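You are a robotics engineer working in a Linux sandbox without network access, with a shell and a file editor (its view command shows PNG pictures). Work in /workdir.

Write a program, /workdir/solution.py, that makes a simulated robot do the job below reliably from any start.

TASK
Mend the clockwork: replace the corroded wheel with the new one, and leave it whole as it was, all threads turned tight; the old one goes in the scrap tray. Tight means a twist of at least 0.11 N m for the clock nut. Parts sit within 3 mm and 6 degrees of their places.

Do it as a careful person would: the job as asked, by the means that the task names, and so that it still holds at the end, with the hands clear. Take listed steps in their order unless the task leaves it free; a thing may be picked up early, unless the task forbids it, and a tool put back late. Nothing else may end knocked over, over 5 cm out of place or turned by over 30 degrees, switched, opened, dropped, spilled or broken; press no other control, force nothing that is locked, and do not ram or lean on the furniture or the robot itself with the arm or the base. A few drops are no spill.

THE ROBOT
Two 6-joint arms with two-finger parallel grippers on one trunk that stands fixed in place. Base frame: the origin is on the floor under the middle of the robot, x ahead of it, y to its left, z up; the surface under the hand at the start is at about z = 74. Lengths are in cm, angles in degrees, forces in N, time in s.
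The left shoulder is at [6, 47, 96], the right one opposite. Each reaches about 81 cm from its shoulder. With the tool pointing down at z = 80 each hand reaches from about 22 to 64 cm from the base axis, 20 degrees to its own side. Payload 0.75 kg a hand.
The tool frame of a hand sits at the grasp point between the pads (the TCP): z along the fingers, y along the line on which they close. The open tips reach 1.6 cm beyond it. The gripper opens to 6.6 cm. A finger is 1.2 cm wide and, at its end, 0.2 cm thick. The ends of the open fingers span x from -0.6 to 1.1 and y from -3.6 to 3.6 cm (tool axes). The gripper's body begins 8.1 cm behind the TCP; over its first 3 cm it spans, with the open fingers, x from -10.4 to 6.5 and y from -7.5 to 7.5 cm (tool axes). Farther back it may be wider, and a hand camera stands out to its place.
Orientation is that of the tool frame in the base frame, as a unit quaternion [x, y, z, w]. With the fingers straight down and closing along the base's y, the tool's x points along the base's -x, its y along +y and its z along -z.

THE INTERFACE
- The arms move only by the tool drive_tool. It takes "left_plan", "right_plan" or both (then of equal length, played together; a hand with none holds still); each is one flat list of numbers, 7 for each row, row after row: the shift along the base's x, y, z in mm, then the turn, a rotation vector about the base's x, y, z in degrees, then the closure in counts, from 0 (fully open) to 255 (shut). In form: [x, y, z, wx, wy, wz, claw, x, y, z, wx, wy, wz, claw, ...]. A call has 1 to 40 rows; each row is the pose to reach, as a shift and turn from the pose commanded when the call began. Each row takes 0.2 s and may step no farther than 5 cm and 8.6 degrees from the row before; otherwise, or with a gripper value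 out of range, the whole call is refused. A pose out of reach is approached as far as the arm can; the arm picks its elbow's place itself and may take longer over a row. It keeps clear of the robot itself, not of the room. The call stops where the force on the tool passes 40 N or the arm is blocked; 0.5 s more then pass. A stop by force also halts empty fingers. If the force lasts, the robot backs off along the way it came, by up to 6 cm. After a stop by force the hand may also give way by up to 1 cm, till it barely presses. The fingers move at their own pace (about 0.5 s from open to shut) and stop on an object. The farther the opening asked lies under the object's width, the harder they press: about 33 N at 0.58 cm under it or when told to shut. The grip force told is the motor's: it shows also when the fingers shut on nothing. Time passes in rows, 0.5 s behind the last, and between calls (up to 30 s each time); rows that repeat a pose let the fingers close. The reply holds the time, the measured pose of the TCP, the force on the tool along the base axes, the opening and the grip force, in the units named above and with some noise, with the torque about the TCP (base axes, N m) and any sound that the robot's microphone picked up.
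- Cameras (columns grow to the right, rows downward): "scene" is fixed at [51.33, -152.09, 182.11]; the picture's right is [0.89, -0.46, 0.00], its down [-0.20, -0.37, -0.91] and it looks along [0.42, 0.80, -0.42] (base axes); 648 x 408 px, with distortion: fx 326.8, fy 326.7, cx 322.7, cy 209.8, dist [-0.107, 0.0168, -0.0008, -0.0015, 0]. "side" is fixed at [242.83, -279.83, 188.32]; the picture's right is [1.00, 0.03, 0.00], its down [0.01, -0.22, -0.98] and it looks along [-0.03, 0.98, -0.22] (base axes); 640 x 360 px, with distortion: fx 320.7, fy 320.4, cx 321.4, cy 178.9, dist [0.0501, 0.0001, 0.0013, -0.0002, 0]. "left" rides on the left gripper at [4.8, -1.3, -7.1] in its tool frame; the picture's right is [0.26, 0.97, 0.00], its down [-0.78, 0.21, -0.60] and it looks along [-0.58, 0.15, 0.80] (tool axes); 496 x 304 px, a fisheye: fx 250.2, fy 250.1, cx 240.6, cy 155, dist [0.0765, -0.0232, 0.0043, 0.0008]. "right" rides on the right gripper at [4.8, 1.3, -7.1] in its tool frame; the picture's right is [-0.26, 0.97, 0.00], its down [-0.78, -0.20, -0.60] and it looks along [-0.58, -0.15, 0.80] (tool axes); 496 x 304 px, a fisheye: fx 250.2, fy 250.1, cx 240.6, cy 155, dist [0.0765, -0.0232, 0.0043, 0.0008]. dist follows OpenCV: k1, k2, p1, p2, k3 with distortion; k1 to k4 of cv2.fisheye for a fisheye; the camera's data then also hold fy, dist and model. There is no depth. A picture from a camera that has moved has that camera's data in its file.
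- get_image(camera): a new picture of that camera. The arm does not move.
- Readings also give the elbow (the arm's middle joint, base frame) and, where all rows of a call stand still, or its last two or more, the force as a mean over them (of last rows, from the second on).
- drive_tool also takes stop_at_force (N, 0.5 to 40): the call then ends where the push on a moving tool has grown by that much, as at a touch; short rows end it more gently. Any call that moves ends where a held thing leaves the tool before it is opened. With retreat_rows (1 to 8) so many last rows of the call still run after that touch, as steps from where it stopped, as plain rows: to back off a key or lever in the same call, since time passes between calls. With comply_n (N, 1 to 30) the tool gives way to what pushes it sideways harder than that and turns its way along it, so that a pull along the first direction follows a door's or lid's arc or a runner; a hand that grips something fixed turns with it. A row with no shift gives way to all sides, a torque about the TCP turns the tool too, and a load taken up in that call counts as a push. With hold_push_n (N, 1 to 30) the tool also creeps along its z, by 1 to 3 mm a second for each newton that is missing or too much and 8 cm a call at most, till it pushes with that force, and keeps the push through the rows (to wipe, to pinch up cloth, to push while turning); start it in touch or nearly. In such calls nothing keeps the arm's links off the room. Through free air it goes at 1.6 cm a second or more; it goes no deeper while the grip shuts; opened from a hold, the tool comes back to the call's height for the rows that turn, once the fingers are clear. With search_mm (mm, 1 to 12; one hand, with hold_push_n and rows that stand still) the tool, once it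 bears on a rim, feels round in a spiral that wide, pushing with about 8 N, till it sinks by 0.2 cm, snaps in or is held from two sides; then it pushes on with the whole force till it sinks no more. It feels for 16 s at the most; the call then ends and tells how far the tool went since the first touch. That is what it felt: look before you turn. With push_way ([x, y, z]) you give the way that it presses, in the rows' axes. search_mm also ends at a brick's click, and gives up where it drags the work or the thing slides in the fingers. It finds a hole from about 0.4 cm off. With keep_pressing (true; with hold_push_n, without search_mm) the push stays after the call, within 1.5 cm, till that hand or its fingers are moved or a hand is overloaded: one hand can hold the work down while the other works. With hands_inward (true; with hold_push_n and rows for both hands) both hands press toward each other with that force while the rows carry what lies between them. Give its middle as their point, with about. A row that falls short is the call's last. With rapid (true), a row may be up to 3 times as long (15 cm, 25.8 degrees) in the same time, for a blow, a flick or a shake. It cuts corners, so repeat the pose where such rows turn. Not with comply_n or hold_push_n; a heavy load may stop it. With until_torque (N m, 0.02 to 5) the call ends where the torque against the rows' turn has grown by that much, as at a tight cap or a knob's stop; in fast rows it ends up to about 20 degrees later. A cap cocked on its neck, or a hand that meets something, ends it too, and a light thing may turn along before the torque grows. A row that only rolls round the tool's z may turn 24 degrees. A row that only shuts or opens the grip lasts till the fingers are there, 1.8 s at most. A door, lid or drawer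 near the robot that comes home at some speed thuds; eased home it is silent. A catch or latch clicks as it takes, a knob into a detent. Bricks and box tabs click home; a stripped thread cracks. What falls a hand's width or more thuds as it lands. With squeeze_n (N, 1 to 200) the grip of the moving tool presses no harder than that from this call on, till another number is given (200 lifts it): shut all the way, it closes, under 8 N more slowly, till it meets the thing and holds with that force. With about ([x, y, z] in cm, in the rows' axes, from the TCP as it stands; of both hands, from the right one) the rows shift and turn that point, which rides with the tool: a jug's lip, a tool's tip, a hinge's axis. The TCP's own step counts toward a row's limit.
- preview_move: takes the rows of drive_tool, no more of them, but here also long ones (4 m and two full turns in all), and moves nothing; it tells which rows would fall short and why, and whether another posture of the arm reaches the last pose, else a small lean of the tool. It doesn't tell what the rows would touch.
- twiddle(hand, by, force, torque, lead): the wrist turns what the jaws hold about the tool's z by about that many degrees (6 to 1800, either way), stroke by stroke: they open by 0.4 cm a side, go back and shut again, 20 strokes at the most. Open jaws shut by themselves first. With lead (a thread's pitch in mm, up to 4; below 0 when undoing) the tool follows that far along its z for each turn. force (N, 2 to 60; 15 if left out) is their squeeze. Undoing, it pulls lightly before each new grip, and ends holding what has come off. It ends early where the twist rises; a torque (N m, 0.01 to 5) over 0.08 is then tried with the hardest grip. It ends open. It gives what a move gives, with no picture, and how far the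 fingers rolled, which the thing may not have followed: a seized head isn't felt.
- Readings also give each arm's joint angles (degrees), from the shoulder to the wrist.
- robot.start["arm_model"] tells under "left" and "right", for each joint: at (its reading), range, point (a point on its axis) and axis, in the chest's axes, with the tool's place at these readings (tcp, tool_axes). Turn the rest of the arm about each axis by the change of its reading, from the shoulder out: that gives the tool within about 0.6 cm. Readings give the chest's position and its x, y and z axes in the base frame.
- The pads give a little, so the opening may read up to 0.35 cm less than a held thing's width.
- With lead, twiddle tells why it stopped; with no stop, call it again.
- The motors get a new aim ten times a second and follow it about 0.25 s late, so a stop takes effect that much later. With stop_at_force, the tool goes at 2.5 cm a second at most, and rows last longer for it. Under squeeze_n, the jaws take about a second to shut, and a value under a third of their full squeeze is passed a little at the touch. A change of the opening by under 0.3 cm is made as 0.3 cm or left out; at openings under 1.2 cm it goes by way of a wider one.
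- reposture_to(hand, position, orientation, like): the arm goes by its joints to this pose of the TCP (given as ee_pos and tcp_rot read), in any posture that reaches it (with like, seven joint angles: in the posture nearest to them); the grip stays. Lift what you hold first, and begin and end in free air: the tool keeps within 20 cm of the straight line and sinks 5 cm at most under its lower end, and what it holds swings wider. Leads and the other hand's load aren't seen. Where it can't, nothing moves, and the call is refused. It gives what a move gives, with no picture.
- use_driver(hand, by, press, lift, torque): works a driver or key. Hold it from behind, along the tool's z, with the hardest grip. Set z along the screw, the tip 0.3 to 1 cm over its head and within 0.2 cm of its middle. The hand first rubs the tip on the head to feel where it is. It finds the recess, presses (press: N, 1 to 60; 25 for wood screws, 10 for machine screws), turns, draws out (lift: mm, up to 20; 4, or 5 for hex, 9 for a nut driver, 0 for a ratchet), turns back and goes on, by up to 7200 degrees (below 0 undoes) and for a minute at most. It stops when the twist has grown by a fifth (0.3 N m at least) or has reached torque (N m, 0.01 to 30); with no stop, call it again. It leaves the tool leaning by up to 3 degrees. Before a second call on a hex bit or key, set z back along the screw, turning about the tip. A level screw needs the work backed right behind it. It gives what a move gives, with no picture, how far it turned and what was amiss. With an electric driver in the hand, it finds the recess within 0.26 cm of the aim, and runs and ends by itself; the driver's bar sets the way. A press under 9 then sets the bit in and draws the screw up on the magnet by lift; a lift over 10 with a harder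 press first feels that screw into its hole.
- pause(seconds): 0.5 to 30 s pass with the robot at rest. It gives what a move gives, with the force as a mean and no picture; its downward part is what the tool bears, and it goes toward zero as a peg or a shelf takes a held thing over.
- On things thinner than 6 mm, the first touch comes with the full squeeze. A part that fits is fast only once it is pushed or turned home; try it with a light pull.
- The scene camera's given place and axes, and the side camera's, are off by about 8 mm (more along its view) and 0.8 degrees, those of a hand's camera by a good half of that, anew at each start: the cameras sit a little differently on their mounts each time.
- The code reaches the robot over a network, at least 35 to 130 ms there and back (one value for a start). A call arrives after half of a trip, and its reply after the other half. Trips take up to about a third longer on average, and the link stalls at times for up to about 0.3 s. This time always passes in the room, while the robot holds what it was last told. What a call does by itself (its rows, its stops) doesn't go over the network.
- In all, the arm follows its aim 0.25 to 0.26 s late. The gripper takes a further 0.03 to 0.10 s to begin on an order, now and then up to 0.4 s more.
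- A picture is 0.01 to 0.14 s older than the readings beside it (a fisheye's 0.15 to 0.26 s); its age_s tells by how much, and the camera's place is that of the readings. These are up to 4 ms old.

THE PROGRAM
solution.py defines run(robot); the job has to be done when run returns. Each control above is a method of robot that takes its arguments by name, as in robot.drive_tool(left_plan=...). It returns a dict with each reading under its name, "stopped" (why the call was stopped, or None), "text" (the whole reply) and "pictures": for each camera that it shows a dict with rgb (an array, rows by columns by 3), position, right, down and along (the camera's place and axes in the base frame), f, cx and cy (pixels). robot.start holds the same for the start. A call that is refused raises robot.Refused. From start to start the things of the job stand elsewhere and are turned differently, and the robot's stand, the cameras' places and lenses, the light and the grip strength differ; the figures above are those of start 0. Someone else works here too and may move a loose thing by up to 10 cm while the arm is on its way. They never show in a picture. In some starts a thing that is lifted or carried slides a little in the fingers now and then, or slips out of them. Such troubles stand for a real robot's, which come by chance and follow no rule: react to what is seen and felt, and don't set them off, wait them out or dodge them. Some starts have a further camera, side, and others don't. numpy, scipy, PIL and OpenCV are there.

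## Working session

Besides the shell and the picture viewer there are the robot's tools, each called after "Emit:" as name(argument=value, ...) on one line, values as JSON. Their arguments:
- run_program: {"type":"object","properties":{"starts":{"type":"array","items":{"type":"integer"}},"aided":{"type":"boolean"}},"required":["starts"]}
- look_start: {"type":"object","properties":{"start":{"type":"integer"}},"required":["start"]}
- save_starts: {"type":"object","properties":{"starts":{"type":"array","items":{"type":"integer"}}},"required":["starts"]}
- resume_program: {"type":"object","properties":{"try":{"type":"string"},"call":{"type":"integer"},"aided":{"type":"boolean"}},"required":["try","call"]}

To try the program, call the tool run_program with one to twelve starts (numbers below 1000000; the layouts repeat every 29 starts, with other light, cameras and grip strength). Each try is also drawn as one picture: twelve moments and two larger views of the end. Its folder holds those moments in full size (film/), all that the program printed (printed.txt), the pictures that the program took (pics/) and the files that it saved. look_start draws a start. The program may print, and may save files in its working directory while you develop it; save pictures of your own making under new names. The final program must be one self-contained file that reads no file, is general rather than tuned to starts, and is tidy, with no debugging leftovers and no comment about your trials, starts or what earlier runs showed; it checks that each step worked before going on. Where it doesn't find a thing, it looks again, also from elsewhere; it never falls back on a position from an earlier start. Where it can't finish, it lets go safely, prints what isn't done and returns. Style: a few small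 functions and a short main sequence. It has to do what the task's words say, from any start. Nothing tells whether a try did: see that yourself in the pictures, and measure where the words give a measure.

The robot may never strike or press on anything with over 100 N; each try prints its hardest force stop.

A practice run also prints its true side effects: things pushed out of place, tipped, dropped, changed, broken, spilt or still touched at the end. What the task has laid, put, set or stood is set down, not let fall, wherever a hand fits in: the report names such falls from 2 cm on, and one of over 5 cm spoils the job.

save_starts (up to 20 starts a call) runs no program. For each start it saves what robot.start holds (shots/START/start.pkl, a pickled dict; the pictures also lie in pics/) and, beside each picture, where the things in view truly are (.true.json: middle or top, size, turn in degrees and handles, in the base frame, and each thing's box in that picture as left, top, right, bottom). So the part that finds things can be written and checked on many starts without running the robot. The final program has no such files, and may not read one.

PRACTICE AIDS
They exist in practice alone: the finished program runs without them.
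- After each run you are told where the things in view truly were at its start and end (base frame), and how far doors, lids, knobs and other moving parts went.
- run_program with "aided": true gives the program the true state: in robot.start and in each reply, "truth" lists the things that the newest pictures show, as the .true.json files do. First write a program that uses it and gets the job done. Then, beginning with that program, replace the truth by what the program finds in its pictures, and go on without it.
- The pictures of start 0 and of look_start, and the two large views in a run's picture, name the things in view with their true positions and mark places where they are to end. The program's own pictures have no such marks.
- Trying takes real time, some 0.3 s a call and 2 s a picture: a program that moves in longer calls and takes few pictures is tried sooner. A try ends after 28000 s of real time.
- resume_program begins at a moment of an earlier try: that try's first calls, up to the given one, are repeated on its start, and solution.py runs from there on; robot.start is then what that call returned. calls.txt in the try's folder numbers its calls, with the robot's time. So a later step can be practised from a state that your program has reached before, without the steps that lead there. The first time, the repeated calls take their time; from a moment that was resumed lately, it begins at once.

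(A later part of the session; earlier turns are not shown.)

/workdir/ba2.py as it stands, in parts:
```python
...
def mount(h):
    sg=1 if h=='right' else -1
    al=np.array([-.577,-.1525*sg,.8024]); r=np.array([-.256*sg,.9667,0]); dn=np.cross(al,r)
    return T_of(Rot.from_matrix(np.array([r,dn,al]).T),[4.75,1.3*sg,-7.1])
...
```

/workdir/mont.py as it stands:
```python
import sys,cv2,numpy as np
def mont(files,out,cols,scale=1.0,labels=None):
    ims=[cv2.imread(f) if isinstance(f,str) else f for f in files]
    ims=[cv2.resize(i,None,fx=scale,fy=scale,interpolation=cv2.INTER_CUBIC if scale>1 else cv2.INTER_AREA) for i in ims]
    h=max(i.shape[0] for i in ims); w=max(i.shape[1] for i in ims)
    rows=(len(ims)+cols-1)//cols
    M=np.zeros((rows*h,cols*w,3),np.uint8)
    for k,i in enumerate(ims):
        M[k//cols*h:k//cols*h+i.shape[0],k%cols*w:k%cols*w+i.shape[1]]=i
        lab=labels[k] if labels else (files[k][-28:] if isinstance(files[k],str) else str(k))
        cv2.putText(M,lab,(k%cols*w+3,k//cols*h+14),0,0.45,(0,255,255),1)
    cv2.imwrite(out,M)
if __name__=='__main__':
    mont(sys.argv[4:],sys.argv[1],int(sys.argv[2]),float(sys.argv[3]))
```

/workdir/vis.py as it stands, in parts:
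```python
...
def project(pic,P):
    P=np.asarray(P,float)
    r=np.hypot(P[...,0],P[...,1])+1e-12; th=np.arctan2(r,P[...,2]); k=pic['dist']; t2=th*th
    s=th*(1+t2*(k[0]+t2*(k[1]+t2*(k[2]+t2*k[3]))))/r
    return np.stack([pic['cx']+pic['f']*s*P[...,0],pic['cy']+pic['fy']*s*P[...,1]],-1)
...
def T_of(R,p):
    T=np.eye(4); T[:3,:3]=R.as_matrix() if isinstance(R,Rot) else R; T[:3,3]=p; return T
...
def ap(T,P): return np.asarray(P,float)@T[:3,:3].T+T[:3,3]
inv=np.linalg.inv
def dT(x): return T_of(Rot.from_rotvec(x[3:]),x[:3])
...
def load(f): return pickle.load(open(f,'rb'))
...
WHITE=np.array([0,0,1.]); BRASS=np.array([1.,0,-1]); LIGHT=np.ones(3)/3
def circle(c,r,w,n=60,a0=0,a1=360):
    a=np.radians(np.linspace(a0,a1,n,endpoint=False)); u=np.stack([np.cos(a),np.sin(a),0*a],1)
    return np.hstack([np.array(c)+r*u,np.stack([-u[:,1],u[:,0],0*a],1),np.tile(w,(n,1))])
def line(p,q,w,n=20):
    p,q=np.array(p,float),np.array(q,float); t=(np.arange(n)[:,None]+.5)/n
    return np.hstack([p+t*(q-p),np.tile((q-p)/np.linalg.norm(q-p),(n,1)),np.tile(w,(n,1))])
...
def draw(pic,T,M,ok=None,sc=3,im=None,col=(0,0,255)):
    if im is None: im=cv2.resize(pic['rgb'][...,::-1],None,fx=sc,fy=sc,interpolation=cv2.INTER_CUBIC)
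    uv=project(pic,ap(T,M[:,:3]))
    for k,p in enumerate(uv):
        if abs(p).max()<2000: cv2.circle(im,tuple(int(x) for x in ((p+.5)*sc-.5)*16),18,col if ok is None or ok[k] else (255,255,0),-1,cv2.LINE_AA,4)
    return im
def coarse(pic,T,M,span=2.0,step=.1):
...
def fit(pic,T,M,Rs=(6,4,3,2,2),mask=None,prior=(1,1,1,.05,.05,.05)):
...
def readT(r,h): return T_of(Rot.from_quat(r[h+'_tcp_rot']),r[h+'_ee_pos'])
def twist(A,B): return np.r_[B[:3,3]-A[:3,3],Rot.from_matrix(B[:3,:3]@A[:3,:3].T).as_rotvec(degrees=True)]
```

Emit:
run_program(starts=[16,12,5,3], aided=true)

```text
start 16: the program ran to its end; ended at 67 s after 52 calls; force stops 0; side effects: none; picture: runs/006_start16/film.png
truly, at the start (base frame, cm): clock movement middle [43.6, -2.8, 80.8], turned -71.0 degrees; hour wheel middle [43.6, -2.8, 83.3], turned -71.0 degrees; new wheel middle [52.4, 20.5, 74.9], turned 108.0 degrees; dial ring middle [44.2, -2.6, 83.2], turned -71.0 degrees; minute hand middle [46.7, -1.7, 85.8], turned -71.0 degrees; hour hand middle [45.8, -2.0, 84.7], turned -71.0 degrees; clock nut middle [43.6, -2.8, 87.1], turned -71.0 degrees; corroded wheel middle [39.8, -1.0, 81.7], turned -71.0 degrees; scrap tray top [52.0, -36.0, 74.4], turned -90.0 degrees; scrap tray middle [52.0, -36.0, 75.2], turned -90.0 degrees
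truly, at the end (base frame, cm): clock movement middle [43.6, -2.8, 80.8], turned -71.0 degrees; hour wheel middle [43.6, -2.8, 83.3], turned -71.0 degrees; new wheel middle [52.4, 20.5, 74.9], turned 108.0 degrees; dial ring middle [44.2, -2.6, 83.2], turned -71.0 degrees; minute hand middle [46.7, -1.7, 85.8], turned -71.0 degrees; hour hand middle [45.8, -2.0, 84.7], turned -71.0 degrees; clock nut middle [43.6, -2.8, 87.1], turned -71.0 degrees; corroded wheel middle [39.8, -1.0, 81.7], turned -71.0 degrees; scrap tray top [52.0, -36.0, 74.4], turned -90.0 degrees; scrap tray middle [52.0, -36.0, 75.2], turned -90.0 degrees; leaflet middle [74.1, 24.5, 87.3], turned 90.0 degrees
51.925455712992644 [39.74 -7.53 94.53] [49.5, 34.3, 0.0, 61.3, -0.1, 83.8, 0.2] [-0.416, 0.909, 0.002, 0.006] None
54.06651193286437 [41.14 -5.91 94.59] [49.5, 39.9, 0.0, 51.4, -0.1, 88.0, 0.2] [-0.416, 0.909, 0.002, 0.007] None
56.09479754085271 [42.46 -4.37 94.56] [49.5, 46.8, 0.0, 38.7, -0.1, 93.8, 0.2] [-0.416, 0.909, 0.002, 0.006] None
57.78022188752808 [43.58 -3.11 94.23] [49.5, 58.4, 0.0, 17.1, -0.1, 104.4, 0.3] [-0.416, 0.91, 0.0, 0.003] None
57.92345986521371 [43.66 -2.99 94.46] [49.5, 59.0, 0.0, 15.4, -0.1, 104.9, 0.3] [-0.415, 0.91, 0.002, 0.006] None
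57.97222832970485 [43.7  -2.96 94.4 ] [49.5, 59.4, 0.0, 14.7, -0.1, 105.2, 0.3] [-0.415, 0.91, 0.002, 0.006] None
57.98632465619027 [43.71 -2.95 94.4 ] [49.5, 59.8, 0.0, 13.9, -0.1, 105.6, 0.3] [-0.415, 0.91, 0.002, 0.007] None
57.98632465619027 [43.71 -2.95 94.4 ] [49.5, 59.8, 0.0, 13.9, -0.1, 105.6, 0.3] [-0.415, 0.91, 0.002, 0.007] None
clock: 67.0
left_ee_pos: [22.63, 33.67, 111.87]
left_tcp_rot: [0.002, 1.0, 0.004, -0.004]
left_ft_force: [1.5, -1.8, 1.2]
left_wrist_torque: [-0.09, 0.01, 0.04]
left_gripper_width: 6.61
left_grip_force: 0.0
left_joint angles: [38.8, -26.0, 0.0, 104.0, 0.0, 102.7, 38.5]
left_elbow: [-0.12, 51.89, 125

start 12: the program ran to its end; ended at 64 s after 52 calls; force stops 0; side effects: none; picture: runs/006_start12/film.png
truly, at the start (base frame, cm): clock movement middle [47.6, 6.0, 80.8], turned -98.0 degrees; hour wheel middle [47.6, 6.0, 83.3], turned -98.0 degrees; new wheel middle [55.8, 41.3, 74.9], turned 128.0 degrees; dial ring middle [48.2, 5.9, 83.2], turned -98.0 degrees; corroded wheel middle [45.0, 9.4, 81.7], turned -98.0 degrees; scrap tray top [57.0, -31.0, 74.4], turned -90.0 degrees; scrap tray middle [57.0, -31.0, 75.2], turned -90.0 degrees
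truly, at the end (base frame, cm): clock movement middle [47.6, 6.0, 80.8], turned -98.0 degrees; hour wheel middle [47.6, 6.0, 83.3], turned -98.0 degrees; new wheel middle [55.8, 41.3, 74.9], turned 128.0 degrees; dial ring middle [48.2, 5.9, 83.2], turned -98.0 degrees; minute hand middle [50.8, 5.5, 85.8], turned -98.0 degrees; hour hand middle [49.9, 5.7, 84.7], turned -98.0 degrees; clock nut middle [47.6, 6.0, 87.1], turned -98.0 degrees; corroded wheel middle [45.0, 9.4, 81.7], turned -98.0 degrees; scrap tray top [57.0, -31.0, 74.4], turned -90.0 degrees; leaflet middle [79.1, 29.5, 87.3], turned 90.0 degrees; scrap tray middle [57.0, -31.0, 75.2], turned -90.0 degrees
52.33431447052153 [43.27 10.26 94.32] [44.6, 35.4, 0.0, 59.9, -0.1, 84.1, -0.2] [0.381, 0.925, -0.002, 0.006] None
54.406134044472985 [44.74  8.8  94.3 ] [44.6, 41.0, 0.0, 49.9, -0.1, 88.4, -0.2] [0.381, 0.925, -0.002, 0.006] None
56.407244805741236 [46.16  7.39 94.26] [44.6, 48.0, 0.0, 37.0, -0.1, 94.3, -0.2] [0.381, 0.925, -0.002, 0.006] None
58.01971390892023 [47.33  6.28 94.16] [44.6, 59.5, 0.0, 15.0, -0.1, 104.9, -0.2] [0.381, 0.925, -0.002, 0.006] None
58.07628095906679 [47.37  6.24 94.12] [44.6, 60.1, 0.0, 13.9, -0.1, 105.3, -0.2] [0.381, 0.925, -0.002, 0.006] None
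58.07628095906679 [47.37  6.24 94.12] [44.6, 60.1, 0.0, 13.9, -0.1, 105.3, -0.2] [0.381, 0.925, -0.002, 0.006] None
58.07628095906679 [47.37  6.24 94.12] [44.6, 60.1, 0.0, 13.9, -0.1, 105.3, -0.2] [0.381, 0.925, -0.002, 0.006] None
58.09764768987276 [47.4   6.24 93.99] [44.6, 60.4, 0.0, 13.6, -0.1, 105.4, -0.2] [0.381, 0.925, -0.002, 0.006] None
clock: 63.5
left_ee_pos: [47.4, 6.24, 93.99]
left_tcp_rot: [0.381, 0.925, -0.002, 0.006]
left_ft_force: [-2.7, 1.0, 1.2]
left_wrist_torque: [-0.06, 0.02, 0.03]
left_gripper_width: 6.6
left_grip_force: 0.1
left_joint angles: [44.6, 60.4, 0.0, 13.6, -0.1, 105.4, -0.2]
left_elbow: [26.69, 26.6, 105.71]

start 5: the program ran to its end; ended at 67 s after 52 calls; force stops 0; side effects: none; picture: runs/006_start5/film.png
truly, at the start (base frame, cm): clock movement middle [45.3, 9.9, 80.8], turned -44.0 degrees; hour wheel middle [45.3, 9.9, 83.3], turned -44.0 degrees; new wheel middle [46.8, 34.1, 74.9], turned -75.0 degrees; dial ring middle [45.8, 10.3, 83.2], turned -44.0 degrees; minute hand middle [47.6, 12.2, 85.8], turned -44.0 degrees; hour hand middle [46.9, 11.5, 84.7], turned -44.0 degrees; clock nut middle [45.3, 9.9, 87.1], turned -44.0 degrees; corroded wheel middle [41.1, 9.8, 81.7], turned -44.0 degrees; scrap tray top [52.0, -36.0, 74.4], turned -90.0 degrees; scrap tray middle [52.0, -36.0, 75.2], turned -90.0 degrees
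truly, at the end (base frame, cm): clock movement middle [45.3, 9.9, 80.8], turned -44.0 degrees; hour wheel middle [45.3, 9.9, 83.3], turned -44.0 degrees; new wheel middle [46.8, 34.1, 74.9], turned -75.0 degrees; dial ring middle [45.8, 10.3, 83.2], turned -44.0 degrees; minute hand middle [47.6, 12.2, 85.8], turned -44.0 degrees; hour hand middle [46.9, 11.5, 84.7], turned -44.0 degrees; clock nut middle [45.3, 9.9, 87.1], turned -44.0 degrees; corroded wheel middle [41.1, 9.8, 81.7], turned -44.0 degrees; scrap tray top [52.0, -36.0, 74.4], turned -90.0 degrees; leaflet middle [74.1, 24.5, 87.3], turned 90.0 degrees; scrap tray middle [52.0, -36.0, 75.2], turned -90.0 degrees; leaflet middle [73.5, -27.1, 87.3], turned -90.0 degrees
47.99095456578849 [40.92 14.08 94.68] [43.3, 25.5, 0.0, 75.8, 0.1, 77.9, -0.3] [0.371, 0.929, -0.004, 0.007] None
49.88765793590465 [42.32 12.8  94.53] [43.3, 29.5, 0.0, 69.4, 0.1, 80.2, -0.3] [0.371, 0.929, -0.003, 0.006] None
51.874415304756084 [43.74 11.41 94.57] [43.3, 34.1, 0.0, 61.6, 0.1, 83.5, -0.3] [0.371, 0.929, -0.004, 0.007] None
54.017078774561575 [45.28  9.92 94.57] [43.3, 39.7, 0.0, 51.7, 0.1, 87.9, -0.3] [0.371, 0.929, -0.003, 0.006] None
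56.07009531116954 [46.81  8.55 94.46] [43.3, 46.6, 0.0, 39.3, 0.1, 93.4, -0.3] [0.371, 0.929, -0.003, 0.005] None
58.19216496536123 [48.35  7.09 95.03] [43.3, 58.8, 0.0, 14.6, 0.1, 104.6, -0.3] [0.37, 0.929, -0.007, 0.016] None
58.11461898042194 [48.3   7.15 94.83] [43.3, 58.8, 0.0, 15.0, 0.1, 104.6, -0.3] [0.37, 0.929, -0.006, 0.013] None
58.11461898042194 [48.3   7.15 94.83] [43.3, 58.8, 0.0, 15.0, 0.1, 104.6, -0.3] [0.37, 0.929, -0.006, 0.013] None
clock: 66.5
left_ee_pos: [48.3, 7.15, 94.83]
left_tcp_rot: [0.37, 0.929, -0.006, 0.013]
left_ft_force: [-0.3, -0.7, 1.2]
left_wrist_torque: [-0.02, 0.0, 0.07]
left_gripper_width: 6.6
left_grip_force: 0.0
left_joint angles: [43.3, 58.8, 0.0, 15.0, 0.1, 104.6, -0.3]
left_elbow: [26.89, 27.32, 106.4]
l

start 3: the program ran to its end; ended at 68 s after 52 calls; force stops 0; side effects: none; picture: runs/006_start3/film.png
truly, at the start (base frame, cm): clock movement middle [43.0, -9.1, 80.8], turned -108.0 degrees; hour wheel middle [43.0, -9.1, 83.3], turned -108.0 degrees; new wheel middle [37.1, 14.3, 74.9], turned -37.0 degrees; dial ring middle [43.6, -9.3, 83.2], turned -108.0 degrees; minute hand middle [46.1, -10.1, 85.8], turned -108.0 degrees; hour hand middle [45.2, -9.8, 84.7], turned -108.0 degrees; clock nut middle [43.0, -9.1, 87.1], turned -108.0 degrees; corroded wheel middle [41.1, -5.4, 81.7], turned -108.0 degrees; scrap tray top [52.0, -36.0, 74.4], turned -90.0 degrees; scrap tray middle [52.0, -36.0, 75.2], turned -90.0 degrees
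truly, at the end (base frame, cm): clock movement middle [43.0, -9.1, 80.8], turned -108.0 degrees; hour wheel middle [43.0, -9.1, 83.3], turned -108.0 degrees; new wheel middle [37.1, 14.3, 74.9], turned -37.0 degrees; dial ring middle [43.6, -9.3, 83.2], turned -108.0 degrees; minute hand middle [46.1, -10.1, 85.8], turned -108.0 degrees; hour hand middle [45.2, -9.8, 84.7], turned -108.0 degrees; clock nut middle [43.0, -9.1, 87.1], turned -108.0 degrees; corroded wheel middle [41.1, -5.4, 81.7], turned -108.0 degrees; scrap tray top [52.0, -36.0, 74.4], turned -90.0 degrees; leaflet middle [71.3, -25.0, 87.3], turned -92.0 degrees; scrap tray middle [52.0, -36.0, 75.2], turned -90.0 degrees; leaflet middle [74.1, 24.5, 87.3], turned 90.0 degrees
46.807580800891124 [ 38.65 -13.46  94.72] [45.8, 23.0, 0.0, 79.7, 0.0, 76.4, 0.3] [-0.386, 0.922, 0.003, 0.007] None
48.81595893949445 [ 40.05 -12.02  94.64] [45.8, 27.2, 0.0, 73.1, 0.0, 78.9, 0.3] [-0.386, 0.922, 0.003, 0.006] None
50.90202824941794 [ 41.51 -10.53  94.56] [45.8, 31.8, 0.0, 65.5, 0.0, 81.9, 0.3] [-0.386, 0.922, 0.003, 0.006] None
52.8681529636192 [42.87 -9.11 94.54] [45.8, 36.7, 0.0, 57.2, 0.0, 85.4, 0.3] [-0.386, 0.922, 0.003, 0.006] None
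54.9187845266246 [44.31 -7.65 94.48] [45.8, 42.6, 0.0, 46.6, 0.0, 90.1, 0.3] [-0.387, 0.922, 0.002, 0.006] None
57.04710726095015 [45.81 -6.14 94.46] [45.8, 51.1, 0.0, 30.8, 0.0, 97.4, 0.2] [-0.387, 0.922, 0.003, 0.007] None
57.98076067629019 [46.45 -5.46 94.43] [45.8, 59.4, 0.0, 14.6, 0.0, 105.2, 0.2] [-0.387, 0.922, 0.003, 0.007] None
57.98076067629019 [46.45 -5.46 94.45] [45.8, 59.4, 0.0, 14.5, 0.0, 105.3, 0.2] [-0.387, 0.922, 0.003, 0.007] None
clock: 67.9
left_ee_pos: [30.03, 29.4, 106.24]
left_tcp_rot: [0.003, 1.0, 0.005, -0.006]
left_ft_force: [2.7, -1.9, 1.4]
left_wrist_torque: [0.0, -0.06, 0.04]
left_gripper_width: 6.59
left_grip_force: 0.1
left_joint angles: [36.2, -11.0, 0.0, 101.7, 0.0, 90.2, 35.9]
left_elbow: [6.09, 46.89, 126.61]
```

```bash
cd /workdir; cat > ba4.py <<'E'
from vis import *
import ba3
from ba2 import mount
from mont import mont
np.set_printoptions(suppress=True,linewidth=170)
FP,FX=load('ba3.pkl')
P0=dict(ro=7.75,ri=5.1,half=9.62,zp=6.48,sx=8.32,zs=6.65,rs=.375,znut=13.75,rh=.229,er=.74,ez=9.55,erad=8.6)
def model(P):
    L=[circle((0,0,9.7),P['ro'],WHITE,120),circle((0,0,9.7),P['ri'],-WHITE,80)]
    h=P['half']; cs=[(h,-h),(h,h),(-h,h),(-h,-h)]
    for i in range(4):
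        L.append(line((*cs[i],P['zp']),(*cs[(i+1)%4],P['zp']),-BRASS,40))
        L.append(circle((*(np.sign(cs[i])*P['sx']),P['zs']),P['rs'],LIGHT,12))
    L.append(circle((0,0,P['znut']),P['rh'],BRASS*-1,12))
    for a in (90,215,325):
        L.append(circle((P['erad']*np.cos(np.radians(a)),P['erad']*np.sin(np.radians(a)),P['ez']),P['er'],BRASS,16,a-110,a+110))
    return np.vstack(L)
def vis(T,M):
    c=inv(T)[:3,3]; t=(9.6-M[:,2])/(c[2]-M[:,2]); X=M[:,:3]+t[:,None]*(c-M[:,:3])
    t2=(8.8-M[:,2])/(c[2]-M[:,2]); X2=M[:,:3]+t2[:,None]*(c-M[:,:3])
    ok=~((M[:,2]<8)&((np.hypot(X[:,0],X[:,1])<8.2)|(np.hypot(X2[:,0],X2[:,1])<8.2)))
    out=np.stack([M[:,4],-M[:,3]],1); facing=((c-M[:,:3])[:,:2]*out).sum(1)>0
    return ok&~(facing&(M[:,6]>0.9))
def fmask(pic,h,K,w):
    m=np.zeros((304,496),np.uint8)
    for s in (1,-1):
        pts=[]
        for z,x0,x1,y0,y1 in ((1.6,-.35,.66,0,.2),(-3,-2,1.6,.46,2.25),(-4.6,-2.6,2.6,.6,3.)):
            pts+=[(x,s*(w/2+y),z) for x in (x0,x1) for y in (y0,y1)]
        pts+=[(x,s*(w/2+y),-6.3) for x in (-2,2.6) for y in (.7,3.4)]
        uv=project(pic,ap(inv(K),pts)); cv2.fillConvexPoly(m,cv2.convexHull(uv.astype(np.int32)),1)
    return cv2.dilate(m,np.ones((7,7)))>0
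if __name__=='__main__':
    M=model(P0); D={}
    for st in (16,12,5,3):
        s0=load(f'shots/{st}/start.pkl'); ds=[load(f) for f in sorted(glob.glob(f'runs/006_start{st}/snap*.pkl'))]; h=ds[0]['cam']
        t=[t for t in ds[0]['truth'] if t['name']=='clock movement'][0]
        C=T_of(Rot.from_euler('z',t['yaw'],degrees=True),[*t['centre'][:2],74]); K=mount(h)@dT(FX[1+2*st+(h=='right')]); out=[]; ims=[]
        for d in ds:
            Tr=readT(d['read'],h); pic=d['pic']; mask=fmask(pic,h,K,6.6)
            T=coarse(pic,inv(Tr@K)@C,M[:200:3],3,.3)
            for Rs in ((10,8,6,4),(4,3,2,2)): T,ok,res=fit(pic,T,M[vis(T,M)],Rs,mask=mask,prior=(3,3,3,.1,.1,.1))
            E=C@inv(K@T); print(st,d['tag'],twist(Tr,E).round(2),ok.sum(),np.median(abs(res)).round(2))
            out.append((d,T,mask)); im=draw(pic,T,M[vis(T,M)],ok,1); im[mask]//=2; ims.append(im)
        D[st]=(h,C,K,s0['arm_model'][h],out)
        if st==12: mont(ims,'v/m1.png',4,1)
    pickle.dump(D,open('ba4.pkl','wb'))
E
python3 ba4.py
```

```text
16 -8 0 98 0 10 [ 0.07 -0.44 -0.32  1.47  3.24 -0.02] 309 0.14
16 -3 0 95 0 15 [ 0.25 -0.6  -0.34  1.23  3.26 -0.39] 267 0.15
16 -1 0 92 0 0 [ 0.18 -0.58 -0.21  1.55  3.51  0.85] 262 0.2
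16 -1 0 92 60 0 [ 0.28 -0.61 -0.18  1.68  3.67  0.65] 200 0.27Traceback (most recent call last):
  File "/workdir/ba4.py", line 44, in <module>
    out.append((d,T,mask)); im=draw(pic,T,M[vis(T,M)],ok,1); im[mask]//=2; ims.append(im)
                               ~~~~^^^^^^^^^^^^^^^^^^^^^^^^
  File "/workdir/vis.py", line 64, in draw
    if abs(p).max()<2000: cv2.circle(im,tuple(int(x) for x in ((p+.5)*sc-.5)*16),18,col if ok is None or ok[k] else (255,255,0),-1,cv2.LINE_AA,4)
                                                                                                         ~~^^^
IndexError: index 424 is out of bounds for axis 0 with size 424
```

View /workdir/v/m1.png

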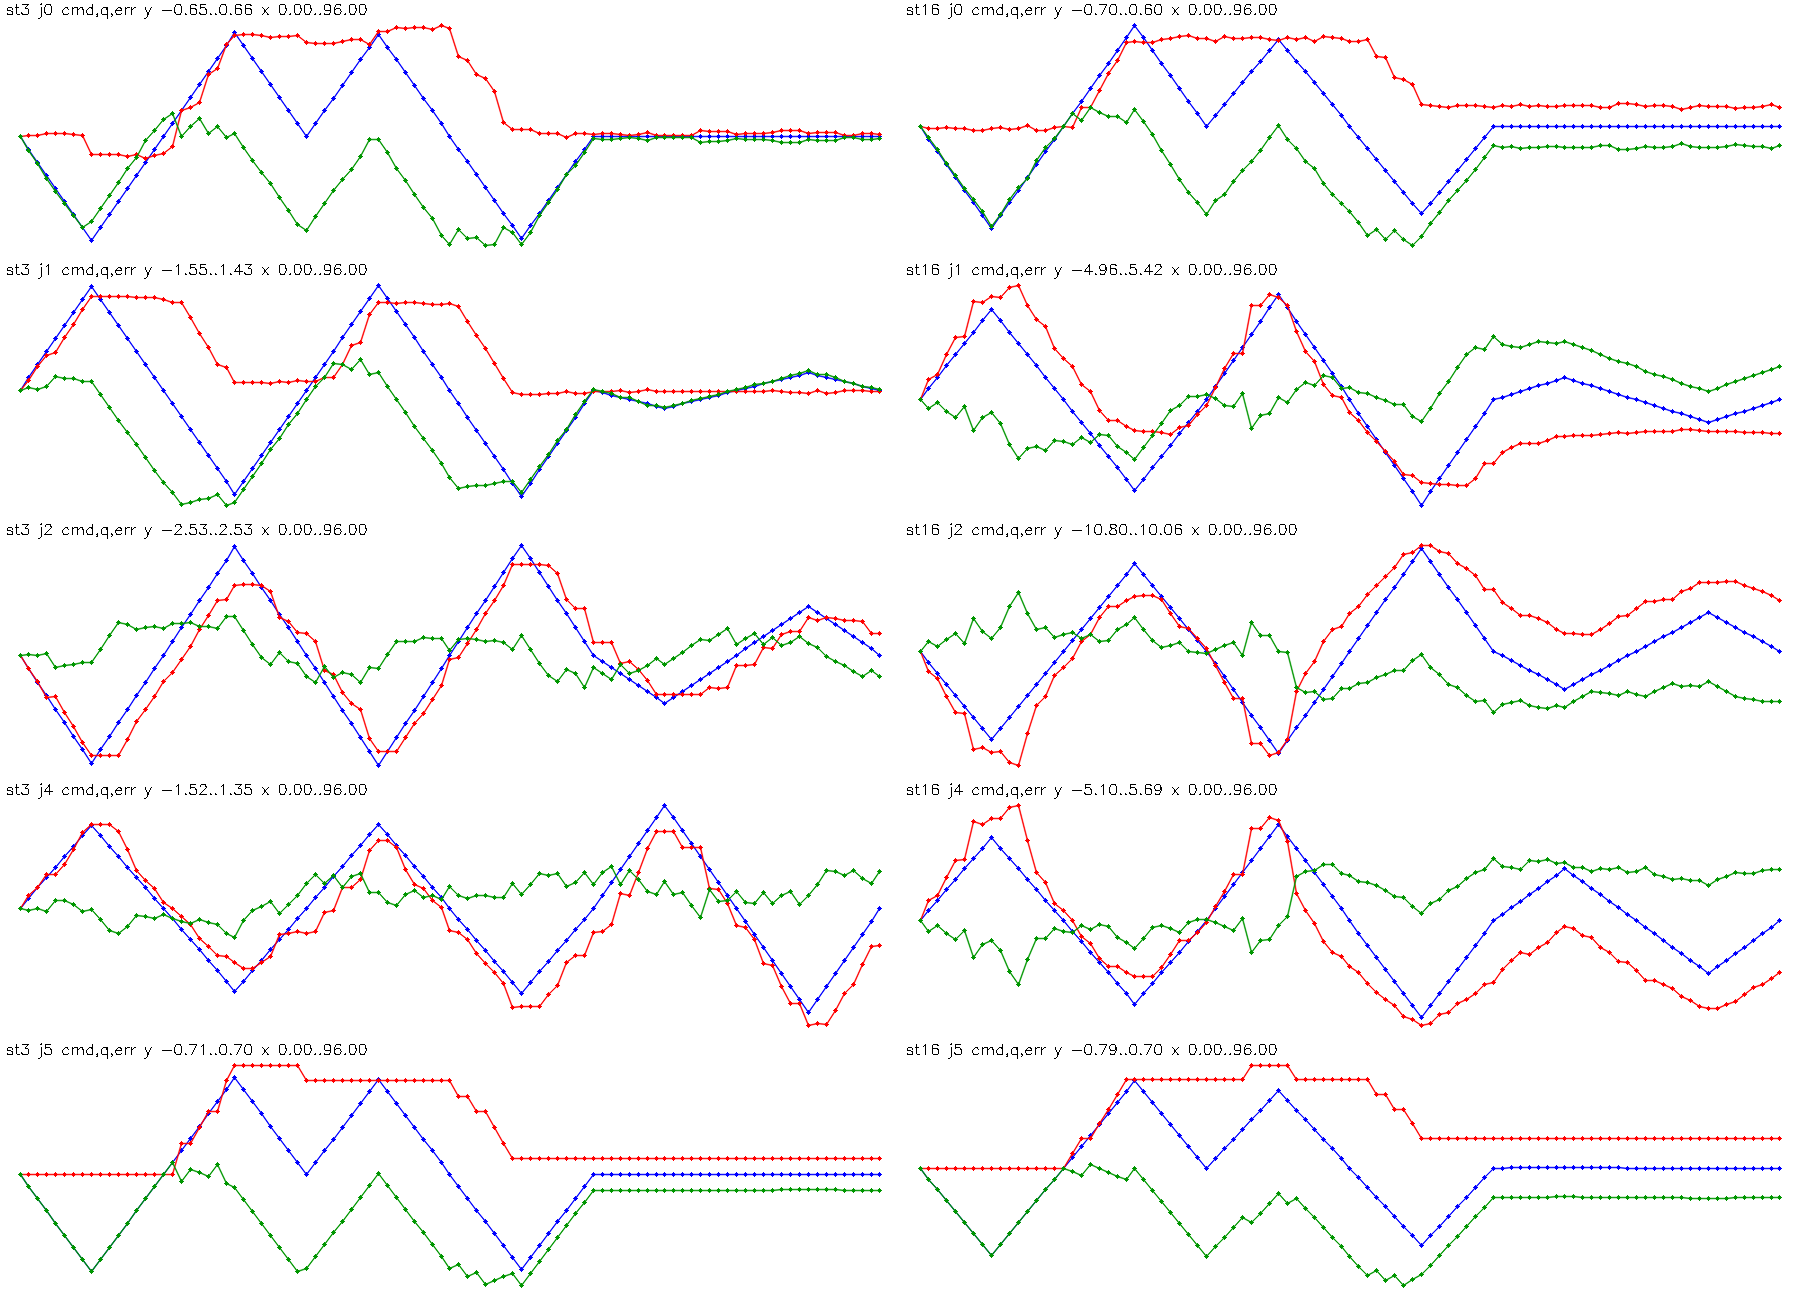

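```bash
cd /workdir && ls -la && cat lib0.py && cat vis.py
```

```text
total 88
drwxr-xr-x  8 agent agent 4096 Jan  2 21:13 .
drwxr-xr-x 22 root  root  4096 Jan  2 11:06 ..
drwxr-xr-x  2 agent agent 4096 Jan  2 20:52 __pycache__
-rw-r--r--  1 agent agent 1341 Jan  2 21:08 an1.py
-rw-r--r--  1 agent agent 2547 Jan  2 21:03 ba1.pkl
-rw-r--r--  1 agent agent 2830 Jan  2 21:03 ba1.py
-rw-r--r--  1 agent agent 1472 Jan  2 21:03 ba2.py
-rw-r--r--  1 agent agent 3271 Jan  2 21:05 ba3.pkl
-rw-r--r--  1 agent agent 3636 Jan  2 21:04 ba3.py
-rw-r--r--  1 agent agent 2650 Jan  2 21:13 ba4.py
-rw-r--r--  1 agent agent 1927 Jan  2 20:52 lib0.py
-rw-r--r--  1 agent agent  797 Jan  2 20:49 mont.py
drwxr-xr-x  2 agent agent 4096 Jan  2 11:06 pics
drwxr-xr-x 10 agent agent 4096 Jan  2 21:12 runs
drwxr-xr-x 31 agent agent 4096 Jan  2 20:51 shots
-rw-r--r--  1 agent agent  400 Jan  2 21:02 sm.py
-rw-r--r--  1 agent agent 1286 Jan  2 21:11 solution.py
drwxr-xr-x  3 agent agent 4096 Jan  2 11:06 start0
-rw-r--r--  1 agent agent  684 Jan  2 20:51 summ.py
drwxr-xr-x  2 agent agent 4096 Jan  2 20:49 v
-rw-r--r--  1 agent agent 7065 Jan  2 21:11 vis.py
import numpy as np, pickle, os, time
from scipy.spatial.transform import Rotation as Rot
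DOWN = Rot.from_quat([0,1,0,0])
def Rz(a): return Rot.from_euler('z',a,degrees=True)
class Bot:
    def __init__(s, robot):
        s.r=robot; s.last=robot.start; s.claw={'left':0,'right':0}; s.n=0; s.log=[]
    def pos(s,h): return np.array(s.last[h+'_ee_pos'],float)
    def rot(s,h): return Rot.from_quat(s.last[h+'_tcp_rot'])
    def keep(s,rep,tag=''):
        if 'left_ee_pos' in rep: s.last=rep
        return rep
    def rel(s,h,d,w=(0,0,0),claw=None,step=3.0,rstep=7.0,hold=0,**kw):
        d=np.array(d,float); w=np.array(w,float)
        if claw is not None: s.claw[h]=claw
        n=max(1,int(np.ceil(max(np.linalg.norm(d)/step,np.linalg.norm(w)/rstep))))
        rows=[list(d*10*k/n)+list(w*k/n)+[s.claw[h]] for k in range(1,n+1)]
        rows+= [rows[-1]]*hold
        return s.keep(s.r.drive_tool(**{h+'_plan':[float(x) for r in rows for x in r]},**kw))
    def goto(s,h,p,R,it=1,**kw):
        for i in range(it):
            rep=s.rel(h,np.array(p)-s.pos(h),(R*s.rot(h).inv()).as_rotvec(degrees=True),**kw)
        return rep
    def snap(s,cam,tag=''):
        rep=s.r.get_image(camera=cam)
        d=dict(pic=rep['pictures'][cam],cam=cam,tag=tag,read={k:v for k,v in s.last.items() if k not in('pictures','text')},truth=rep.get('truth'))
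        pickle.dump(d,open(f'snap_{s.n:03d}.pkl','wb')); s.n+=1
        return rep
def truth(rep):
    return {t['name']:t for t in rep['truth'] if 'centre' in t}
def cam_look(h,campos,target,up):
    """tool pose such that the camera at campos looks at target"""
    sg=1 if h=='right' else -1
    c=np.array([4.8,1.3*sg,-7.1]); al=np.array([-.58,-.15*sg,.80]); al/=np.linalg.norm(al)
    dn=np.array([-.78,-.2*sg,-.6])
    a=np.array(target,float)-campos; a/=np.linalg.norm(a)
    R,_=Rot.align_vectors([a,up],[al,dn],weights=[np.inf,1])
    return np.array(campos)-R.apply(c),R
import numpy as np, cv2, pickle, glob
from scipy.spatial.transform import Rotation as Rot
def project(pic,P):
    P=np.asarray(P,float)
    r=np.hypot(P[...,0],P[...,1])+1e-12; th=np.arctan2(r,P[...,2]); k=pic['dist']; t2=th*th
    s=th*(1+t2*(k[0]+t2*(k[1]+t2*(k[2]+t2*k[3]))))/r
    return np.stack([pic['cx']+pic['f']*s*P[...,0],pic['cy']+pic['fy']*s*P[...,1]],-1)
def rays(pic,uv):
    uv=np.asarray(uv,float)
    x=(uv[...,0]-pic['cx'])/pic['f']; y=(uv[...,1]-pic['cy'])/pic['fy']; d=np.hypot(x,y)+1e-12; th=d.copy(); k=pic['dist']
    for i in range(12):
        t2=th*th; th=d/(1+t2*(k[0]+t2*(k[1]+t2*(k[2]+t2*k[3]))))
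    return np.stack([np.sin(th)*x/d,np.sin(th)*y/d,np.cos(th)],-1)
def T_of(R,p):
    T=np.eye(4); T[:3,:3]=R.as_matrix() if isinstance(R,Rot) else R; T[:3,3]=p; return T
def camT(pic):
    return T_of(Rot.from_matrix(np.array([pic['right'],pic['down'],pic['along']]).T),pic['position'])
def ap(T,P): return np.asarray(P,float)@T[:3,:3].T+T[:3,3]
inv=np.linalg.inv
def dT(x): return T_of(Rot.from_rotvec(x[3:]),x[:3])
def ortho(pic,T,z,half=12,ppc=30,c=(0,0)):
    """T: object->cam"""
    g=(np.arange(2*half*ppc)+.5)/ppc-half
    X,Y=np.meshgrid(g+c[0],-g+c[1])
    uv=project(pic,ap(T,np.stack([X,Y,0*X+z],-1))).astype(np.float32)
    return cv2.remap(pic['rgb'],uv[...,0],uv[...,1],cv2.INTER_CUBIC)
def load(f): return pickle.load(open(f,'rb'))
from scipy.ndimage import gaussian_filter1d
from scipy.optimize import least_squares
WHITE=np.array([0,0,1.]); BRASS=np.array([1.,0,-1]); LIGHT=np.ones(3)/3
def circle(c,r,w,n=60,a0=0,a1=360):
    a=np.radians(np.linspace(a0,a1,n,endpoint=False)); u=np.stack([np.cos(a),np.sin(a),0*a],1)
    return np.hstack([np.array(c)+r*u,np.stack([-u[:,1],u[:,0],0*a],1),np.tile(w,(n,1))])
def line(p,q,w,n=20):
    p,q=np.array(p,float),np.array(q,float); t=(np.arange(n)[:,None]+.5)/n
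    return np.hstack([p+t*(q-p),np.tile((q-p)/np.linalg.norm(q-p),(n,1)),np.tile(w,(n,1))])
def normals(pic,T,M):
    uv=project(pic,ap(T,M[:,:3])); t=project(pic,ap(T,M[:,:3]+.01*M[:,3:6]))-uv
    t/=np.linalg.norm(t,axis=1,keepdims=True)+1e-12
    return uv,np.stack([-t[:,1],t[:,0]],1)   # outward for ccw seen from above
def sample(img,uv):
    uv=uv.astype(np.float32)
    return cv2.remap(img,uv[...,0],uv[...,1],cv2.INTER_CUBIC,borderMode=cv2.BORDER_REPLICATE)
def edges(pic,T,M,R,mask=None,minc=5):
    img=pic['rgb'].astype(np.float32)
    uv,n=normals(pic,T,M)
    s=np.arange(-R-2,R+2.01,.5); tt=np.stack([n[:,1],-n[:,0]],1)
    pts=uv[:,None]+s[None,:,None]*n[:,None]
    prof=sum(sample(img,pts+k*tt[:,None]) for k in(-1,0,1))/3
    g=-gaussian_filter1d(np.einsum('ijk,ik->ij',prof,M[:,6:9]),1.2,axis=1,order=1)*2
    pk=(g[:,1:-1]>=g[:,:-2])&(g[:,1:-1]>g[:,2:])&(abs(s[1:-1])<=R)
    k=np.argmax(np.where(pk,g[:,1:-1]*np.exp(-.5*(s[1:-1]/R)**2),0),1)+1; i=np.arange(len(M))
    a,b,c=g[i,k-1],g[i,k],g[i,k+1]
    off=s[k]+.25*(a-c)/np.minimum(a-2*b+c,-1e-6)
    H,W=img.shape[:2]
    ok=pk[i,k-1]&(b>minc)&(uv[:,0]>3)&(uv[:,0]<W-4)&(uv[:,1]>3)&(uv[:,1]<H-4)
    if mask is not None:
        q=np.clip(uv.round().astype(int),0,[W-1,H-1]); ok&=~mask[q[:,1],q[:,0]]
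    return uv+off[:,None]*n,n,ok,b
def draw(pic,T,M,ok=None,sc=3,im=None,col=(0,0,255)):
    if im is None: im=cv2.resize(pic['rgb'][...,::-1],None,fx=sc,fy=sc,interpolation=cv2.INTER_CUBIC)
    uv=project(pic,ap(T,M[:,:3]))
    for k,p in enumerate(uv):
        if abs(p).max()<2000: cv2.circle(im,tuple(int(x) for x in ((p+.5)*sc-.5)*16),18,col if ok is None or ok[k] else (255,255,0),-1,cv2.LINE_AA,4)
    return im
def coarse(pic,T,M,span=2.0,step=.1):
    img=cv2.GaussianBlur(pic['rgb'].astype(np.float32),(0,0),1.0)
    best=(-1,None); g=np.arange(-span,span+.01,step)
    for dx in g:
        for dy in g:
            T2=T@dT(np.array([dx,dy,0,0,0,0])); uv,n=normals(pic,T2,M)
            v=((sample(img,(uv-1.5*n)[None])-sample(img,(uv+1.5*n)[None]))[0]*M[:,6:9]).sum(1)
            sc=np.clip(v,-40,40).sum()
            if sc>best[0]: best=(sc,T2)
    return best[1]
def fit(pic,T,M,Rs=(6,4,3,2,2),mask=None,prior=(1,1,1,.05,.05,.05)):
    T0=T
    x=np.zeros(6)
    for R in Rs:
        q,n,ok,b=edges(pic,T0@dT(x),M,R,mask)
        f=lambda x:np.r_[((project(pic,ap(T0@dT(x),M[ok,:3]))-q[ok])*n[ok]).sum(1),.5*x/prior]
        r=least_squares(f,x,loss='cauchy',f_scale=max(.3,R/6)); x=r.x
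    res=r.fun[:-6]
    return T0@dT(x),ok,res
def plane_view(pic,T,o,ex,ey,xr,yr,ppc,grid=True):
    xs=np.arange(xr[0],xr[1],1/ppc); ys=np.arange(yr[1],yr[0],-1/ppc)
    X,Y=np.meshgrid(xs,ys)
    P=np.array(o)+X[...,None]*np.array(ex)+Y[...,None]*np.array(ey)
    uv=project(pic,ap(T,P)).astype(np.float32)
    im=cv2.remap(pic['rgb'],uv[...,0],uv[...,1],cv2.INTER_CUBIC)[...,::-1].copy()
    if grid:
        ov=im.copy()
        for x in np.arange(np.ceil(xr[0]),xr[1]):
            u=int(round((x-xr[0])*ppc)); cv2.line(ov,(u,0),(u,len(ys)),(0,0,255)); cv2.putText(im,f'{x:g}',(u+2,len(ys)-4),0,.45,(0,0,255));cv2.putText(ov,f'{x:g}',(u+2,len(ys)-4),0,.45,(0,0,255))
        for y in np.arange(np.ceil(yr[0]),yr[1]):
            v=int(round((yr[1]-y)*ppc)); cv2.line(ov,(0,v),(len(xs),v),(0,0,255)); cv2.putText(im,f'{y:g}',(2,v-2),0,.45,(0,0,255)); cv2.putText(ov,f'{y:g}',(2,v-2),0,.45,(0,0,255))
        im=cv2.addWeighted(im,.6,ov,.4,0)
    return im
def side_view(pic,T,c,xr,zr,ppc):
    cam=inv(T)[:3,3]; d=np.array([c[0],c[1],0])-cam; d[2]=0; d/=np.linalg.norm(d)
    return plane_view(pic,T,(c[0],c[1],0),(d[1],-d[0],0),(0,0,1),xr,zr,ppc)
def jacobian(model,angles):
    T=np.eye(4); cols=[]
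    for at,p,a,q in zip(model['at'],model['point'],model['axis'],angles):
        if not any(a): continue
        cols.append((ap(T,p),T[:3,:3]@a))
        R=Rot.from_rotvec(np.array(a)*(q-at),degrees=True); T=T@T_of(R,p-R.apply(p))
    tcp=ap(T,model['tcp'])
    return np.array([np.r_[np.radians(np.cross(a,tcp-p)),a] for p,a in cols]).T
def plot(series,out,W=900,H=260):
    ims=[]
    for name,xs,ys in series:
        im=np.full((H,W,3),255,np.uint8); xs=np.array(xs,float); ys=np.atleast_2d(ys)
        x0,x1,y0,y1=xs.min(),xs.max(),ys.min(),ys.max()
        for k,y in enumerate(ys):
            pts=np.stack([20+(xs-x0)/(x1-x0+1e-9)*(W-40),H-15-(y-y0)/(y1-y0+1e-9)*(H-40)],1).astype(np.int32)
            c=[(255,0,0),(0,0,255),(0,150,0),(0,0,0)][k%4]; cv2.polylines(im,[pts],False,c,1,cv2.LINE_AA)
            for p in pts: cv2.circle(im,tuple(map(int,p)),2,c,-1)
        cv2.putText(im,f'{name} y {y0:.2f}..{y1:.2f} x {x0:.2f}..{x1:.2f}',(5,14),0,.5,(0,0,0)); ims.append(im)
    from mont import mont
    mont(ims,out,2,1,['']*len(ims))
def fk(model,angles):
    T=np.eye(4)
    for at,p,a,q in zip(model['at'],model['point'],model['axis'],angles):
        R=Rot.from_rotvec(np.array(a)*(q-at),degrees=True); T=T@T_of(R,p-R.apply(p))
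    return T_of(np.eye(3),[0,0,96])@T@T_of(Rot.from_matrix(np.array(model['tool_axes']).T),model['tcp'])
def readT(r,h): return T_of(Rot.from_quat(r[h+'_tcp_rot']),r[h+'_ee_pos'])
def twist(A,B): return np.r_[B[:3,3]-A[:3,3],Rot.from_matrix(B[:3,:3]@A[:3,:3].T).as_rotvec(degrees=True)]
```

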